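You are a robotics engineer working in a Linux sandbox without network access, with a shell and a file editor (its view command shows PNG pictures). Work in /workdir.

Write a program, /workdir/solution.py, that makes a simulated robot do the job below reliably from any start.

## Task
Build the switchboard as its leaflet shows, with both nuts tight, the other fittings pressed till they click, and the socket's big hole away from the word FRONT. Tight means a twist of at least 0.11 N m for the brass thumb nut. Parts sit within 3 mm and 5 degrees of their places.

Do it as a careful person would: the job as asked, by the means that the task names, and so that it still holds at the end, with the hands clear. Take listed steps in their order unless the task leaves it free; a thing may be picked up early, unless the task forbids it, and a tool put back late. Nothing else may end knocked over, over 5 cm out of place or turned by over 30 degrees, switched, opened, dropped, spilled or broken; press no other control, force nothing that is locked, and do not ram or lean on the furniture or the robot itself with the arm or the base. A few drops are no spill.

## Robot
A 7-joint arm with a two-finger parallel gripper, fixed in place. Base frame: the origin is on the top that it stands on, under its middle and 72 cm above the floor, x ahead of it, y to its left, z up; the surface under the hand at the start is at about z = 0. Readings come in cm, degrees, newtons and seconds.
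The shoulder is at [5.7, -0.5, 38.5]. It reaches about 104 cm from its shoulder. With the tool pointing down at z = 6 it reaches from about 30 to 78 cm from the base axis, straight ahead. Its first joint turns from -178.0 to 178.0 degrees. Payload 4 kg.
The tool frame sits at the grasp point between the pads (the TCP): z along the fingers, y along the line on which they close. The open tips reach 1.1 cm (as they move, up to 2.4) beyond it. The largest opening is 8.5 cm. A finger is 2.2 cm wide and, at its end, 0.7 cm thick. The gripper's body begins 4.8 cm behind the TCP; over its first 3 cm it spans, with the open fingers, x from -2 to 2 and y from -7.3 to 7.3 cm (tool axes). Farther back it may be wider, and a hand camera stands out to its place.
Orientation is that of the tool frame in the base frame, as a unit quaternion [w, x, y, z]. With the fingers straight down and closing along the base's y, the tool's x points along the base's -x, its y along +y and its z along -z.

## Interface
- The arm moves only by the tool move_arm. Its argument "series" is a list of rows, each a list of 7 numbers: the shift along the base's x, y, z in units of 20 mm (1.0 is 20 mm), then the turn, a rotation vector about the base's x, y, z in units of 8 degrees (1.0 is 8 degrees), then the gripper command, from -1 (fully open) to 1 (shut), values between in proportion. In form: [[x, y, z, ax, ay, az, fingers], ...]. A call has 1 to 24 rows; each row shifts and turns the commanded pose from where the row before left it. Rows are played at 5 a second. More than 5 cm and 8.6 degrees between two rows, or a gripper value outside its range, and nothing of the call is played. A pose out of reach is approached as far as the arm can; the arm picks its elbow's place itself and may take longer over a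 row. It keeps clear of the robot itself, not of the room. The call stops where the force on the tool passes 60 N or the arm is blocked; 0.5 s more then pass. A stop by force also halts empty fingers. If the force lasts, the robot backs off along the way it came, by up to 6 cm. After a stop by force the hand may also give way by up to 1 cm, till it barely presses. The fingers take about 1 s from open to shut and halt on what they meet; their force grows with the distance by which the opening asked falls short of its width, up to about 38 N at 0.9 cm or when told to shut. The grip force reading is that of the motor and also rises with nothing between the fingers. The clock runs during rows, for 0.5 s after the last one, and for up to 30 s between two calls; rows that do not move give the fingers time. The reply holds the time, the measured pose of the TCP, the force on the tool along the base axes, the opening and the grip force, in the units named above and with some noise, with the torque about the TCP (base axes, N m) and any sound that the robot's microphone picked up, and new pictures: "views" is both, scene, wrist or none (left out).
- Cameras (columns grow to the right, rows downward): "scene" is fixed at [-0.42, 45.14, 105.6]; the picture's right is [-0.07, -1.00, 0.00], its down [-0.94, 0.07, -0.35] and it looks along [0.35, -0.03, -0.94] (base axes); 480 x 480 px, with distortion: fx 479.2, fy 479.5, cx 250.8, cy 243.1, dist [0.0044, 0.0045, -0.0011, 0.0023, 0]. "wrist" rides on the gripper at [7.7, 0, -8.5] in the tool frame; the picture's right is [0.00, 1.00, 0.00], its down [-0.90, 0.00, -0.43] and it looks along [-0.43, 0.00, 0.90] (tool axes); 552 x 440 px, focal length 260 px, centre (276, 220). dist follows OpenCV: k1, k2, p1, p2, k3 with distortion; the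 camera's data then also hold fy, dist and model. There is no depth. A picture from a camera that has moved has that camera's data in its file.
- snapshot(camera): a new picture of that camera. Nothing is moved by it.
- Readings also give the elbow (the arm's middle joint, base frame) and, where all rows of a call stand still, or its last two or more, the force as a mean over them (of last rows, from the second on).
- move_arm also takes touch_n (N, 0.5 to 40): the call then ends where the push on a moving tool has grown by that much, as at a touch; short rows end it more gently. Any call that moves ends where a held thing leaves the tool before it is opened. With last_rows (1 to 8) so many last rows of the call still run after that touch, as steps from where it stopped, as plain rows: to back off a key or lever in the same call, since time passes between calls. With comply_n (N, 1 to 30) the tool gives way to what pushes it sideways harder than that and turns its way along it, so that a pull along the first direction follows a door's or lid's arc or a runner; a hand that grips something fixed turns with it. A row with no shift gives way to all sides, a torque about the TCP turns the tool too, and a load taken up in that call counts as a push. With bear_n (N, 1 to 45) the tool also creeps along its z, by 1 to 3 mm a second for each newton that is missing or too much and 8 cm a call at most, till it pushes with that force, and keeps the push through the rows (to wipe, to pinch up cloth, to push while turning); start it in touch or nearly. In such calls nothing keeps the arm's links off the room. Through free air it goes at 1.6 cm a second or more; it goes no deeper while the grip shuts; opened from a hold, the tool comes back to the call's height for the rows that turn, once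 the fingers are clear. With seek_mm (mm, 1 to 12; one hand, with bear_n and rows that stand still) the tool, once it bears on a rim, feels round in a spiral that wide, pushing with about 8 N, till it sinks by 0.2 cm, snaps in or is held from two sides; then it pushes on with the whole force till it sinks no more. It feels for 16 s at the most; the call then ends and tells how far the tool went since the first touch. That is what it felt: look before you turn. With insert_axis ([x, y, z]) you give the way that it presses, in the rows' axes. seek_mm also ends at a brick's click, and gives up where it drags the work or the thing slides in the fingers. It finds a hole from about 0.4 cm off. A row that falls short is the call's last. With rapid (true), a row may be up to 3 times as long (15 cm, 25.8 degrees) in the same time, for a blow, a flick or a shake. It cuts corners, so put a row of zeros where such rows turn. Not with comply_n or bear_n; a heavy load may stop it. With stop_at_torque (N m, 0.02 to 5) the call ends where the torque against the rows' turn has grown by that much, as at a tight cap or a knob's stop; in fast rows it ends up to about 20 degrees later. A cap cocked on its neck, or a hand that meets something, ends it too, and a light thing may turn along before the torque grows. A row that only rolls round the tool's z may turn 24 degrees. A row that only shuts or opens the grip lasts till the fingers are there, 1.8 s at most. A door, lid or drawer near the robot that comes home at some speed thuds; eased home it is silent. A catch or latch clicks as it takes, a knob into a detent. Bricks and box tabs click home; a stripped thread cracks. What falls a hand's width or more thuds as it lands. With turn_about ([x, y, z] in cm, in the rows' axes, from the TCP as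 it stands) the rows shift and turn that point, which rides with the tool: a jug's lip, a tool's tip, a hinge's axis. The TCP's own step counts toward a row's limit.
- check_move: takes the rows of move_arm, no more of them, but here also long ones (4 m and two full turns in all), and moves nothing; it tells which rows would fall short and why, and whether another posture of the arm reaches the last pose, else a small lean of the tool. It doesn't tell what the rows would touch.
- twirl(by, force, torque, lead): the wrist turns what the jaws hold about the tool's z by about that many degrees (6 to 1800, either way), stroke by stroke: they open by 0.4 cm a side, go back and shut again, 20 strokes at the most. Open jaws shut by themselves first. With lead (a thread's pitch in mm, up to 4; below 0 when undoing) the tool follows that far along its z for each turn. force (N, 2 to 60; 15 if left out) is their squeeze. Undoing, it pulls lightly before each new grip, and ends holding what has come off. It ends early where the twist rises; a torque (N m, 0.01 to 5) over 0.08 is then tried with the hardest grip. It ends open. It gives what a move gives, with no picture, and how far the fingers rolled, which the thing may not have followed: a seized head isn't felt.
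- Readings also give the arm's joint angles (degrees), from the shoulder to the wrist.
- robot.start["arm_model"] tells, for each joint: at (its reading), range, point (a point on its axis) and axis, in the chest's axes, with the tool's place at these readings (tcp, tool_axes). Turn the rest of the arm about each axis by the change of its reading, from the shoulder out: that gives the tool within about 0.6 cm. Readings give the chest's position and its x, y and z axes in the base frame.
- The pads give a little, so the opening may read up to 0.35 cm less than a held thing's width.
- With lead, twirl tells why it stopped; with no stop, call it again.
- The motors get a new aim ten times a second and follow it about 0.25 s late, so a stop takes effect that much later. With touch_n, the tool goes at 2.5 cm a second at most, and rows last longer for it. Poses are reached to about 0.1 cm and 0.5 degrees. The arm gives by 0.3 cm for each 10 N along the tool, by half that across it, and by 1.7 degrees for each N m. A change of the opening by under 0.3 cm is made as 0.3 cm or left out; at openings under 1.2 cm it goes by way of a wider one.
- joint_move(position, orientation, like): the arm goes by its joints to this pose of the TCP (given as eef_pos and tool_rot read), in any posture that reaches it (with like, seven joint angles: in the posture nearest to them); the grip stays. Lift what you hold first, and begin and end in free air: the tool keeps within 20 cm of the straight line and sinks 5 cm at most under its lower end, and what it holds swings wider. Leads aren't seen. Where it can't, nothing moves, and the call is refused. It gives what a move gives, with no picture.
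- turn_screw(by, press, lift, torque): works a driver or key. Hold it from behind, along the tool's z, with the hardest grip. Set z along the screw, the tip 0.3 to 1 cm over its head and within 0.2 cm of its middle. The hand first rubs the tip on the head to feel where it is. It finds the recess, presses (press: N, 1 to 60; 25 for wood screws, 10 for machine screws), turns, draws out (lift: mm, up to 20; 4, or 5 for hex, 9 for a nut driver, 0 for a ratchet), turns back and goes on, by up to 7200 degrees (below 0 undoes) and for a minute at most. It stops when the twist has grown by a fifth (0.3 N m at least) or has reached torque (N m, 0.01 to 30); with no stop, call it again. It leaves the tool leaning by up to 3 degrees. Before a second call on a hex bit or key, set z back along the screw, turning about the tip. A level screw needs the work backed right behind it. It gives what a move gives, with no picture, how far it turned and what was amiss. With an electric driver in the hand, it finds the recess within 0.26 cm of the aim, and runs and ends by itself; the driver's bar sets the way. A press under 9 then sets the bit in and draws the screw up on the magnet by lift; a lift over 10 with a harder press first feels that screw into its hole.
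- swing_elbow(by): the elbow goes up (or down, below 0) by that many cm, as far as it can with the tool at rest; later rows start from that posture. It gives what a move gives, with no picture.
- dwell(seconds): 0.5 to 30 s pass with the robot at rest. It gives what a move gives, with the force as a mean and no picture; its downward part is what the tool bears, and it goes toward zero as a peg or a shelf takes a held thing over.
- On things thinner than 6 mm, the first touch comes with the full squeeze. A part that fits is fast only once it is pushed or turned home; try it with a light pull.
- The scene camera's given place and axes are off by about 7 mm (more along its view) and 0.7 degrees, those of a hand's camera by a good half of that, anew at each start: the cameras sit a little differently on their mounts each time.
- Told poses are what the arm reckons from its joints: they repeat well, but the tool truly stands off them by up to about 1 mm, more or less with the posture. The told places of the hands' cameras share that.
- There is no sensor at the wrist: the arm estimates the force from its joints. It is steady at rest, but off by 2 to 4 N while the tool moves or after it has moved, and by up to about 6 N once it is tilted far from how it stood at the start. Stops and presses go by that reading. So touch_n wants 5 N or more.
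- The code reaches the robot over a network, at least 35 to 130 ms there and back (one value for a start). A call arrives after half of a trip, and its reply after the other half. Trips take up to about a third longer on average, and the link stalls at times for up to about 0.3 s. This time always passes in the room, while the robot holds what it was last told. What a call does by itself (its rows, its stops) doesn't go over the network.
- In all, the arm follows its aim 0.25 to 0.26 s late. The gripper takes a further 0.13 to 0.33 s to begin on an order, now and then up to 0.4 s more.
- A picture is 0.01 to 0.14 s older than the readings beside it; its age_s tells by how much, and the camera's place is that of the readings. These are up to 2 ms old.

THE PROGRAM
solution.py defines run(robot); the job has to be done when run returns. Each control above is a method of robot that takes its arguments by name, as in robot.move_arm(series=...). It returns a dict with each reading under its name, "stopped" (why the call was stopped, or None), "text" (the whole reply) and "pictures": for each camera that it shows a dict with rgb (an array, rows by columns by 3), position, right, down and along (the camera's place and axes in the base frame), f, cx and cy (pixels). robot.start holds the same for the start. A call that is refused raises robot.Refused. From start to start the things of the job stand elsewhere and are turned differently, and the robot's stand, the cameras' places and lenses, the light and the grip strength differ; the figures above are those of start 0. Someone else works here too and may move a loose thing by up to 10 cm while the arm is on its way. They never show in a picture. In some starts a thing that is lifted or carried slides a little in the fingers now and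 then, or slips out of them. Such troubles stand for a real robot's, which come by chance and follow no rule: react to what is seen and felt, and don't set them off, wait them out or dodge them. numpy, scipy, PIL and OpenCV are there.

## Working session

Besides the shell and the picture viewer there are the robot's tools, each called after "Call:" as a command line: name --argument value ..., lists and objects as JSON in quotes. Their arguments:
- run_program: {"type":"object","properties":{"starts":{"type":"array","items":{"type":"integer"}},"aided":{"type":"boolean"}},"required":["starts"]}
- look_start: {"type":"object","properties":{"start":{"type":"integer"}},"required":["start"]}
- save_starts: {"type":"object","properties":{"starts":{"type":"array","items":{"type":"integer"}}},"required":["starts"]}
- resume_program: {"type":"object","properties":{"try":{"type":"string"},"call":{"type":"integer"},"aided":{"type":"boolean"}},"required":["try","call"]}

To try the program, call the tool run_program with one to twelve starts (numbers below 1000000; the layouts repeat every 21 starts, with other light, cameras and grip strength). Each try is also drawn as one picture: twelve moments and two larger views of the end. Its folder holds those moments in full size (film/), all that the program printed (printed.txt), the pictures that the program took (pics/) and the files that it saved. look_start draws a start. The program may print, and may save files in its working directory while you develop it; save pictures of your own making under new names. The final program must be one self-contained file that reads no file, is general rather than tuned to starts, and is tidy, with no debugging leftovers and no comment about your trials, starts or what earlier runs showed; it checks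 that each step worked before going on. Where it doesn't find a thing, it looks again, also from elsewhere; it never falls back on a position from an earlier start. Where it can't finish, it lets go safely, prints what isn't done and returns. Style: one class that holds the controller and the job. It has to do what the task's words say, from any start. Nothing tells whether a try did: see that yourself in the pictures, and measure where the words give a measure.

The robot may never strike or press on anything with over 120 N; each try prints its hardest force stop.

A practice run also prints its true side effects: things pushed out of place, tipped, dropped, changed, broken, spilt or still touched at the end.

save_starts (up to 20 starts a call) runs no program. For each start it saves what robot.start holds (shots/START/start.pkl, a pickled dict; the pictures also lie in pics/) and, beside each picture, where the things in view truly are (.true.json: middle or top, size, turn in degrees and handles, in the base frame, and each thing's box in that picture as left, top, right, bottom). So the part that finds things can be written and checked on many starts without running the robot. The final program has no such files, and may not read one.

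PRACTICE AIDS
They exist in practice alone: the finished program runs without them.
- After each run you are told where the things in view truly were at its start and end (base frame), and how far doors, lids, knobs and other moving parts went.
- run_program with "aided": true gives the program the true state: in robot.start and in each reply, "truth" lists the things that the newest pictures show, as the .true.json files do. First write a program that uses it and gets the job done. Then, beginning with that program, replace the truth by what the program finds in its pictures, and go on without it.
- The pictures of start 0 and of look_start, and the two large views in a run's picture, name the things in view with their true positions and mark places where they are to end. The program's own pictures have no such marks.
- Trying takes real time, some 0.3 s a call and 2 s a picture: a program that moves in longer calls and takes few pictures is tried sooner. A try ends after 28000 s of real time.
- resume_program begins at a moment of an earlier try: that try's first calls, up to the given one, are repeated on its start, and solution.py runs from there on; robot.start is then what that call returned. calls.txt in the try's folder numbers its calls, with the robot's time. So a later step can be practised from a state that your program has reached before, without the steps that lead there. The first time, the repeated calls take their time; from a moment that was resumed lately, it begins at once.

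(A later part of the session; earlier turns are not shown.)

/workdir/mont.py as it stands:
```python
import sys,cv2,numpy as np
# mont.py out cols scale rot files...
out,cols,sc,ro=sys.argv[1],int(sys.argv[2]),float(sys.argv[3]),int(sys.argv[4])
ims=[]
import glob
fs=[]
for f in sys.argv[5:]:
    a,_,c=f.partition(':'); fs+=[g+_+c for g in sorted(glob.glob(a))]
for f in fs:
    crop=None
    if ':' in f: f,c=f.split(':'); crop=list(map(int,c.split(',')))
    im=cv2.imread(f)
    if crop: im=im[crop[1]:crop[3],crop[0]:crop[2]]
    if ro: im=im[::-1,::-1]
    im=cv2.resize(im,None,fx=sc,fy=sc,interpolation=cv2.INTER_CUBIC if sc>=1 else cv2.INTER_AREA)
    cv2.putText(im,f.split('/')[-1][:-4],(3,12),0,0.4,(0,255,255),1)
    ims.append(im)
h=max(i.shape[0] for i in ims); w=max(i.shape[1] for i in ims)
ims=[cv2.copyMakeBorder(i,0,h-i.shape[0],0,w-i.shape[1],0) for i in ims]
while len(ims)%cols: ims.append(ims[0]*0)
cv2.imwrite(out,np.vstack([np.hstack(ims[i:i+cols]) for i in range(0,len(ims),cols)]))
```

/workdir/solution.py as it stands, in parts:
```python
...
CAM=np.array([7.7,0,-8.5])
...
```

View /workdir/v/a.png

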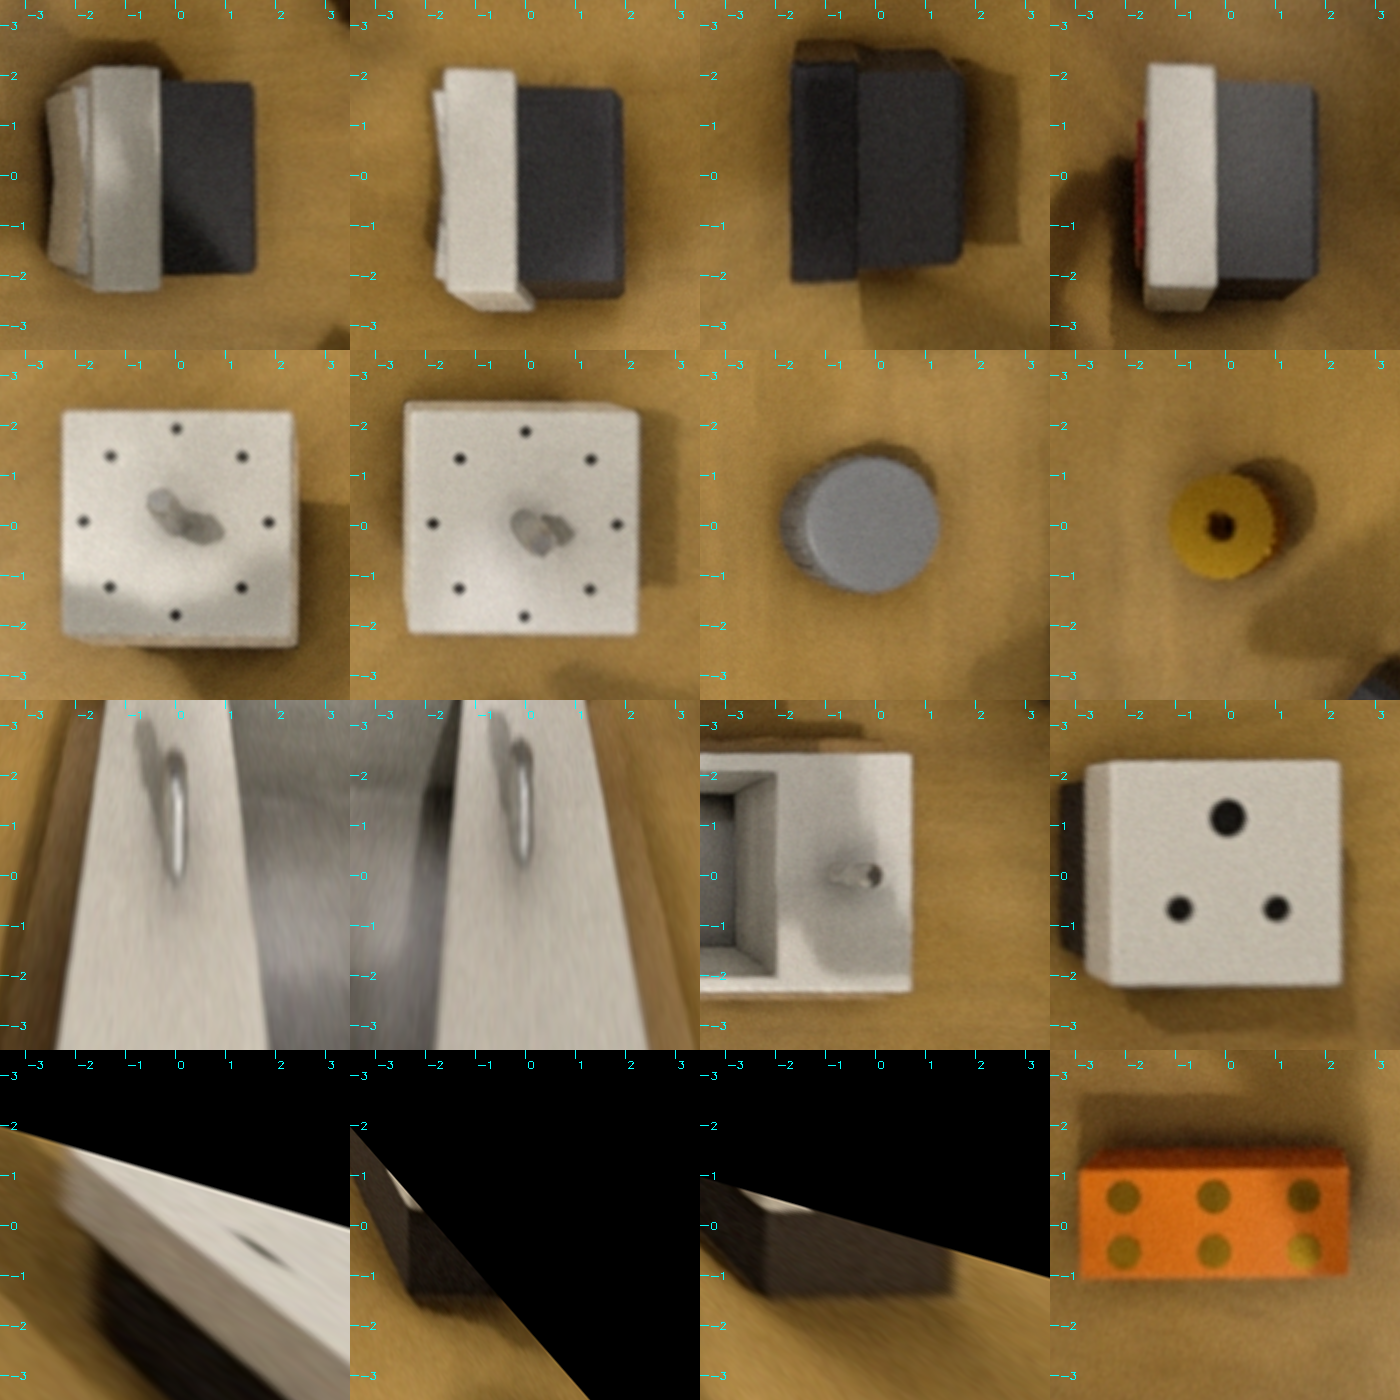

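View /workdir/v/b.png

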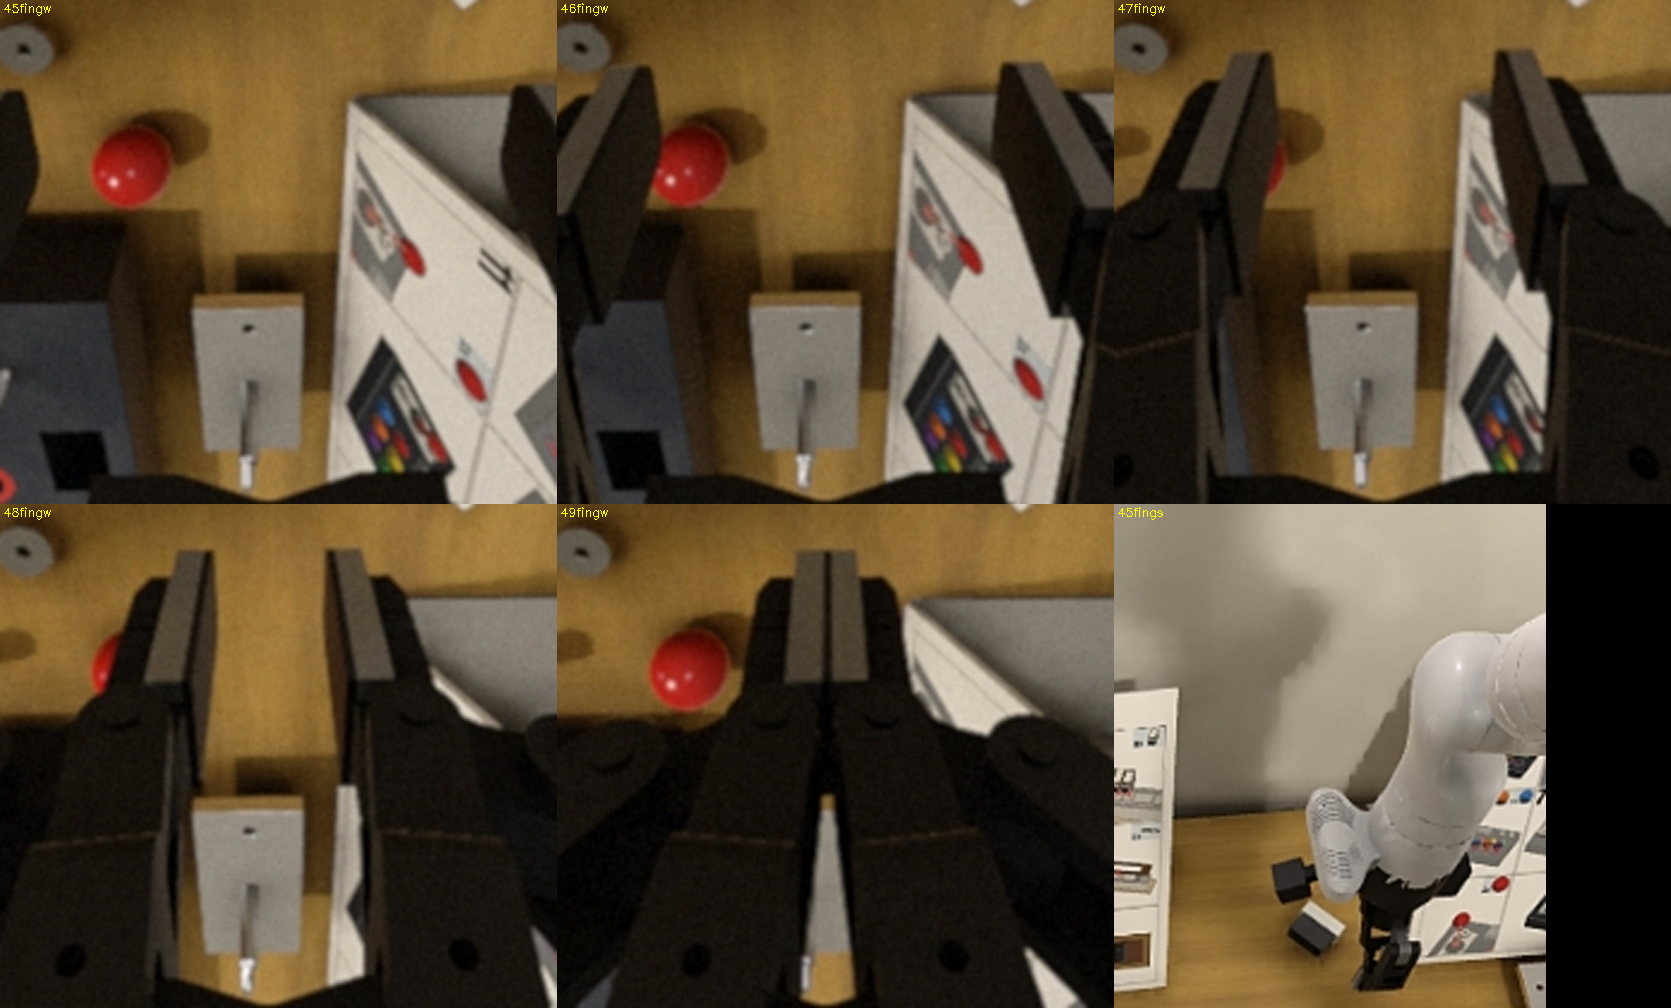

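```bash
mkdir -p /workdir/src; cd /workdir
cat > survey_dev.py <<'E'
import pickle
import numpy as np
from scipy.spatial.transform import Rotation as Rot
def turn(axis,deg):
    a=np.asarray(axis,float); return Rot.from_rotvec(a/np.linalg.norm(a)*np.radians(deg)).as_matrix()
X,Y,Z=np.eye(3); S=np.array([6,0,38.48]); HAND=30.95; CAM=np.array([7.7,0,-8.5]); UP=np.diag([1.,-1,-1])
def pose(R,p):
    T=np.eye(4);T[:3,:3]=R;T[:3,3]=p;return T
def polar(T):
    W=T[:3,3]-HAND*T[:3,2]-S; az=np.degrees(np.arctan2(W[1],W[0])); R=turn(Z,-az)@T[:3,:3]
    ax=np.cross(-Z,R[:,2]); n=np.linalg.norm(ax); sw=ax/max(n,1e-9)*np.arctan2(n,-R[2,2])
    F=Rot.from_rotvec(-sw).as_matrix()@R
    return np.array([az,np.hypot(*W[:2]),T[2,3],sw[0],sw[1],np.degrees(np.arctan2(F[1,0],F[0,0]))])
def unpolar(c):
    A=turn(Z,c[0]); R=A@Rot.from_rotvec([c[3],c[4],0]).as_matrix()@turn(Z,c[5])@UP
    p=S+A[:,0]*c[1]+HAND*R[:,2]; p[2]=c[2]; return pose(R,p)
def run(robot):
    o=robot.start; q=o['tool_rot']; T=pose(Rot.from_quat([*q[1:],q[0]]).as_matrix(),o['eef_pos']); log=[o]
    def go(path,views=None):
        nonlocal T,o
        rows=[]
        for U in path:
            d=U[:3,3]-T[:3,3]; w=np.degrees(Rot.from_matrix(U[:3,:3]@T[:3,:3].T).as_rotvec()); n=int(np.ceil(max(np.linalg.norm(d)/4.8,np.linalg.norm(w)/8.4,1e-6)))
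            rows+=[[*map(float,d/n/2),*map(float,w/n/8),-1]]*n; T=U
        rows+=[[0,0,0,0,0,0,-1]]*3
        while rows:
            o=robot.move_arm(series=rows[:24],**({'views':views} if views and len(rows)<=24 else {})); rows=rows[24:]
            if o['stopped']: print(o['text'])
        print(np.round(T[:3,3]-o['eef_pos'],2),o['joint angles'],o['t'])
    def arc(U,views):
        a,b=polar(T),polar(U); n=int(max(abs(a[0]-b[0])/5,abs(a[5]-b[5]+a[0]-b[0])/8,abs(a[1]-b[1])/4,abs(a[4]-b[4])/.13,1))+1
        go([unpolar(a+(b-a)*k/n) for k in range(1,n+1)],views)
    sc=o['pictures']['scene']; aim=sc['position']-sc['along']*sc['position'][2]/sc['along'][2]
    a0=np.degrees(np.arctan2(aim[1],aim[0]-6)); print('aim',aim,a0)
    U=T.copy();U[2,3]=34;go([U])
    def view(az,r,z,pitch):
        R=turn(Z,az)@turn(Y,-pitch)@UP; c=S+turn(Z,az)[:,0]*r; c[2]=z; return pose(R,c-R@CAM)
    azs=[a0+d for d in (-54,-18,18,54)]
    if polar(T)[0]>a0: azs=azs[::-1]
    for az in azs: arc(view(az,47,44,33),'wrist'); log.append(o)
    for az in azs[::-1]: arc(view(az,36,41,5),'wrist'); log.append(o)
    log.append(robot.snapshot(camera='scene'))
    pickle.dump(log,open('log.pkl','wb'))
E
cp survey_dev.py solution.py
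```

```text
(no output)
```

Call:
run_program --starts '[7,12]' --aided true

```text
start 7: the program ran to its end; ended at 25 s after 10 calls; force stops 0; side effects: none; picture: runs/007_start7/film.png
truly, at the start (base frame, cm): switchboard base middle [30.2, -25.7, 3.7], turned 178.0 degrees; grid frame middle [31.2, -15.5, 0.4], turned 179.0 degrees; terminal block middle [68.6, -38.9, 0.8], turned 50.0 degrees; brass thumb nut middle [57.1, -21.8, 0.5], turned 88.0 degrees; brass thumb nut middle [9.8, -15.5, 0.5], turned 153.0 degrees; rocker module middle [29.8, -2.5, 1.1], turned -25.0 degrees; rocker module middle [51.5, -28.5, 1.1], turned -122.0 degrees; rocker module middle [10.8, -36.4, 1.1], turned -156.0 degrees; fan regulator module middle [72.3, -15.2, 2.3], turned -52.0 degrees; red indicator module middle [4.6, -25.5, 1.1], turned -132.0 degrees; socket module middle [60.5, -11.0, 1.8], turned 62.0 degrees; black charger module middle [59.6, -36.3, 1.1], turned -173.0 degrees; cover plate middle [29.5, -36.9, 0.7], turned -177.0 degrees; regulator knob middle [62.9, -24.6, 0.8], turned -153.0 degrees; switchboard leaflet middle [39.3, -52.1, 13.3], turned -180.0 degrees
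truly, at the end (base frame, cm): switchboard base middle [30.2, -25.7, 3.7], turned 178.0 degrees; grid frame middle [31.2, -15.5, 0.4], turned 179.0 degrees; terminal block middle [68.6, -38.9, 0.8], turned 50.0 degrees; brass thumb nut middle [57.1, -21.8, 0.5], turned 88.0 degrees; brass thumb nut middle [9.8, -15.5, 0.5], turned 153.0 degrees; rocker module middle [51.5, -28.5, 1.1], turned -122.0 degrees; rocker module middle [10.8, -36.4, 1.1], turned -156.0 degrees; fan regulator module middle [72.3, -15.2, 2.3], turned -52.0 degrees; red indicator module middle [4.6, -25.5, 1.1], turned -132.0 degrees; socket module middle [60.5, -11.0, 1.8], turned 62.0 degrees; black charger module middle [59.6, -36.3, 1.1], turned -173.0 degrees; cover plate middle [29.5, -36.9, 0.7], turned -177.0 degrees; regulator knob middle [62.9, -24.6, 0.8], turned -153.0 degrees; steel thumb nut middle [-1.5, -29.8, 0.5], turned 180.0 degrees; steel thumb nut middle [-1.5, -23.8, 0.5], turned 180.0 degrees; shaft sleeve middle [-7.5, -25.8, 1.7], turned 180.0 degrees
aim [ 46.45847664 -30.03973695   0.        ] -36.59326383648604
[-0.04 -0.04  0.01] [-29.9, 28.6, 14.3, 81.5, -7.2, 70.7, -135.1] 1.6
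[-0.02 -0.02  0.07] [-96.7, 7.7, -6.6, 125.8, 4.5, 13.6, -4.2] 6.0
[ 0.01 -0.07  0.05] [-72.3, 8.4, -19.6, 125.6, 14.3, 13.7, -13.6] 8.8
[-0.02 -0.04  0.06] [-42.6, 9.1, -27.0, 125.4, 21.4, 14.2, -21.0] 11.7
[ 0.02 -0.03  0.08] [-15.0, 10.3, -36.9, 125.2, 31.0, 15.2, -30.4] 14.5
[-0.03 -0.04  0.  ] [-32.7, 3.1, -51.4, 122.8, 3.5, 50.2, -3.3] 16.5
[ 0.02 -0.06 -0.03] [-49.9, 1.5, -31.3, 123.3, 0.9, 50.1, -0.3] 19.3
[ 0.   -0.06  0.01] [-66.5, 1.0, -11.5, 123.7, -0.1, 50.3, 0.3] 22.2
[-0.   -0.08  0.03] [-82.7, 0.4, 8.2, 124.3, -0.1, 50.4, 0.4] 25.0

start 12: the program ran to its end; ended at 25 s after 10 calls; force stops 0; side effects: none; picture: runs/007_start12/film.png
truly, at the start (base frame, cm): switchboard base middle [30.5, 3.7, 3.7], turned -88.0 degrees; grid frame middle [20.5, 6.1, 0.4], turned -94.0 degrees; terminal block middle [17.5, 28.2, 0.8], turned 5.0 degrees; brass thumb nut middle [30.5, 24.4, 0.5], turned -90.0 degrees; brass thumb nut middle [16.8, -15.3, 0.5], turned -99.0 degrees; rocker module middle [19.9, 35.5, 1.1], turned -63.0 degrees; rocker module middle [35.4, 47.7, 1.1], turned 108.0 degrees; rocker module middle [39.6, -17.6, 1.1], turned -158.0 degrees; fan regulator module middle [8.3, 34.9, 2.3], turned -111.0 degrees; red indicator module middle [20.5, -22.1, 1.1], turned 83.0 degrees; socket module middle [51.0, 39.3, 1.8], turned 127.0 degrees; black charger module middle [45.7, 50.3, 1.1], turned 111.0 degrees; cover plate middle [40.2, 6.9, 0.7], turned -89.0 degrees; regulator knob middle [25.2, 23.9, 0.8], turned -62.0 degrees; switchboard leaflet middle [56.3, 5.9, 13.3], turned -92.0 degrees
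truly, at the end (base frame, cm): switchboard base middle [30.5, 3.7, 3.7], turned -88.0 degrees; grid frame middle [20.5, 6.1, 0.4], turned -94.0 degrees; terminal block middle [17.5, 28.2, 0.8], turned 5.0 degrees; brass thumb nut middle [30.5, 24.4, 0.5], turned -90.0 degrees; brass thumb nut middle [16.8, -15.3, 0.5], turned -99.0 degrees; rocker module middle [19.9, 35.5, 1.1], turned -63.0 degrees; rocker module middle [35.4, 47.7, 1.1], turned 108.0 degrees; rocker module middle [39.6, -17.6, 1.1], turned -158.0 degrees; fan regulator module middle [8.3, 34.9, 2.3], turned -111.0 degrees; red indicator module middle [20.5, -22.1, 1.1], turned 83.0 degrees; socket module middle [51.0, 39.3, 1.8], turned 127.0 degrees; black charger module middle [45.7, 50.3, 1.1], turned 111.0 degrees; cover plate middle [40.2, 6.9, 0.7], turned -89.0 degrees; regulator knob middle [25.2, 23.9, 0.8], turned -62.0 degrees
aim [24.87542587  9.11103891  0.        ] 25.76628569005727
[-0.02 -0.03 -0.04] [8.9, 31.1, -30.9, 81.7, 16.2, 71.6, 138.7] 1.4
[-0.   -0.02 -0.05] [69.1, 7.9, -11.5, 125.4, 7.1, 14.0, -6.7] 6.4
[-0.01 -0.01  0.01] [42.5, 7.5, -1.0, 125.8, -0.7, 13.8, 0.8] 9.2
[ 0.02  0.   -0.07] [16.7, 7.2, 10.3, 126.0, -7.7, 14.1, 7.7] 11.9
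[-0.03 -0.04  0.01] [-5.5, 7.4, 25.8, 126.5, -18.1, 14.5, 18.4] 14.7
[-0.02 -0.05 -0.08] [1.5, -0.2, 30.2, 124.7, 0.0, 50.5, 0.4] 16.7
[ 0.   -0.01 -0.01] [18.9, 0.5, 11.3, 124.0, 0.1, 50.7, 0.0] 19.6
[-0.01 -0.03 -0.03] [36.1, 0.7, -7.3, 123.9, -0.1, 50.1, 0.3] 22.4
[-0.05  0.02 -0.07] [53.8, 1.5, -26.0, 123.2, 0.9, 50.5, -0.4] 25.2
```

```bash
cd /workdir; python3 mont.py v/a.png 3 1 0 "runs/007_start7/pics/00[1-9]_wrist.png" "runs/007_start7/pics/01*_wrist.png"
```

```text
(no output)
```

View /workdir/v/a.png

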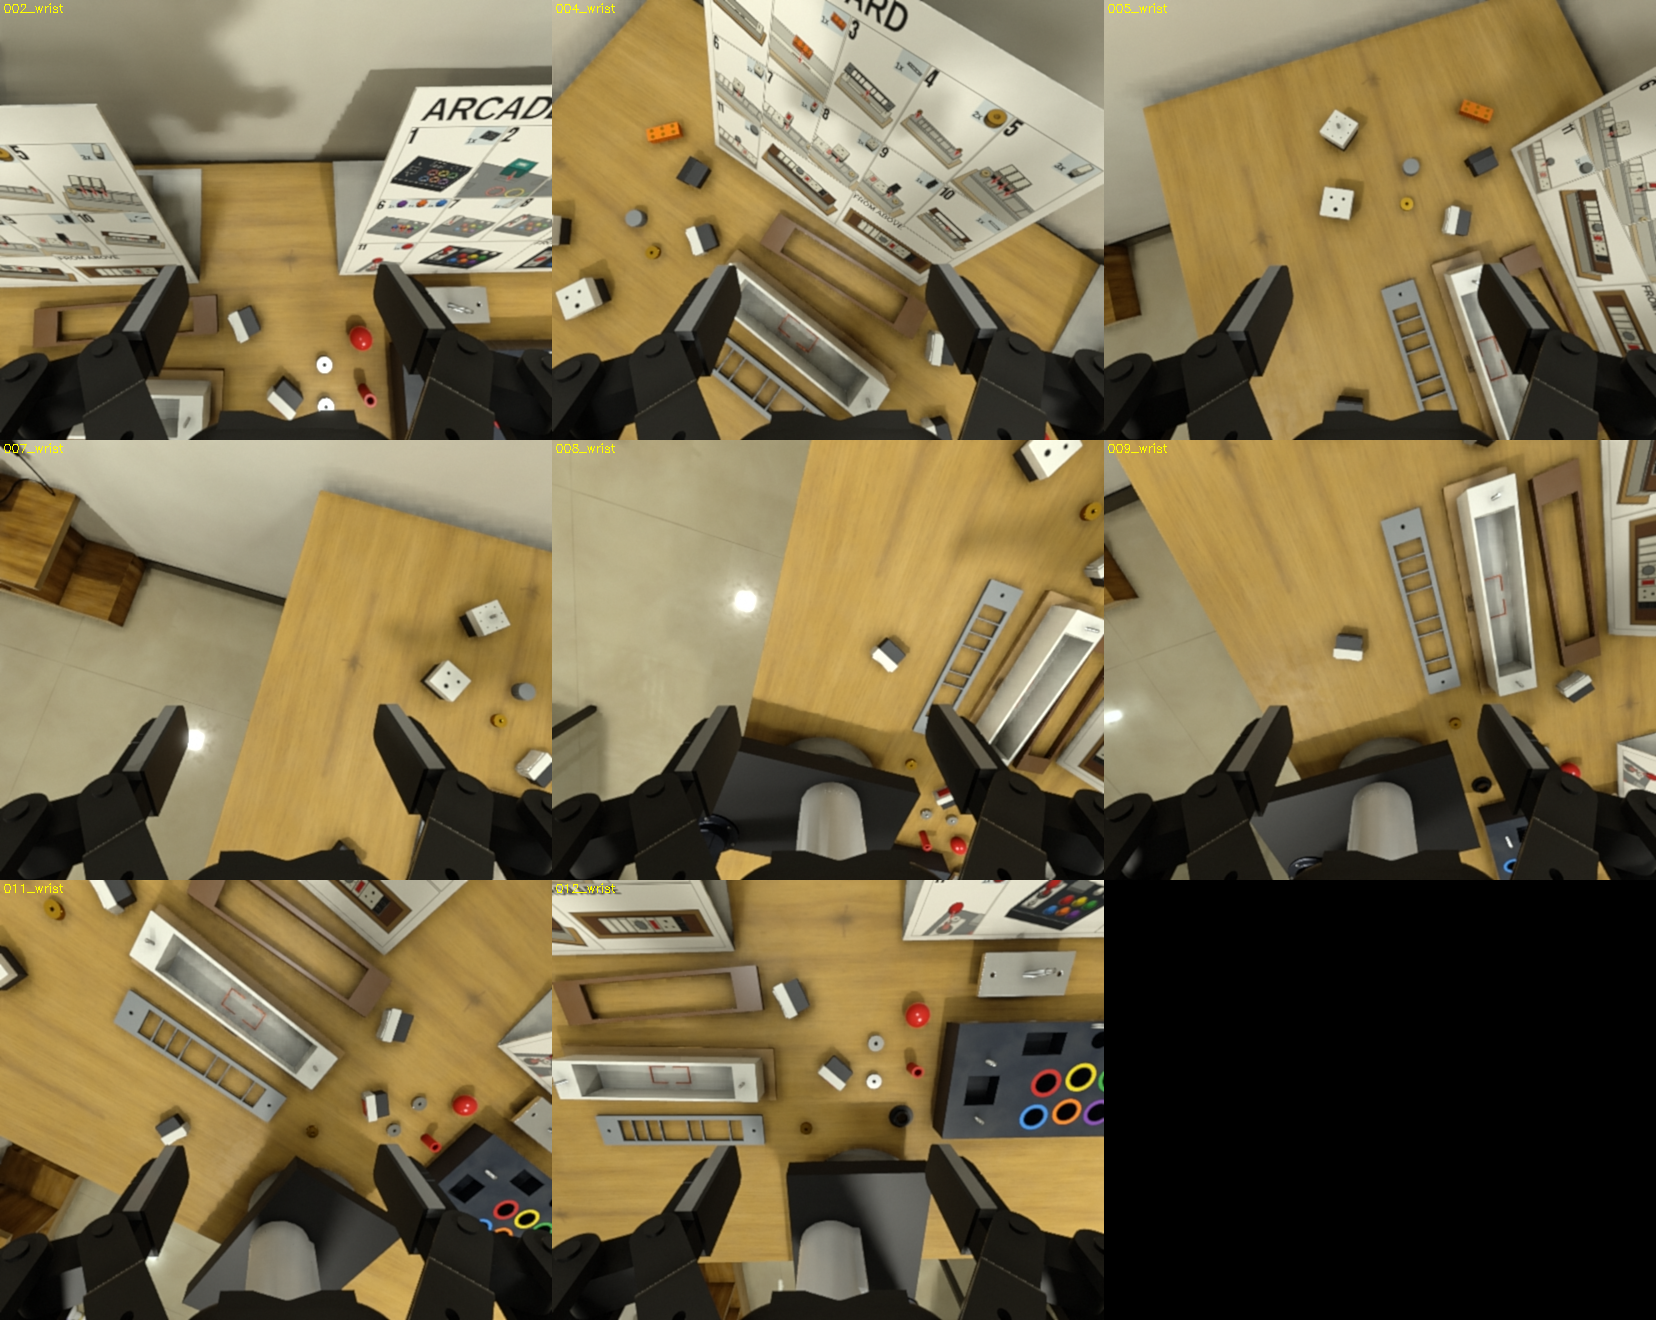

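```bash
cd /workdir; sed -i 's/^        print(np.round(T\[:3,3\]-o.*$/        if np.abs(T[:3,3]-o["eef_pos"]).max()>.3: print("short",o["text"])/' survey_dev.py; cp survey_dev.py solution.py
```

```text
(no output)
```

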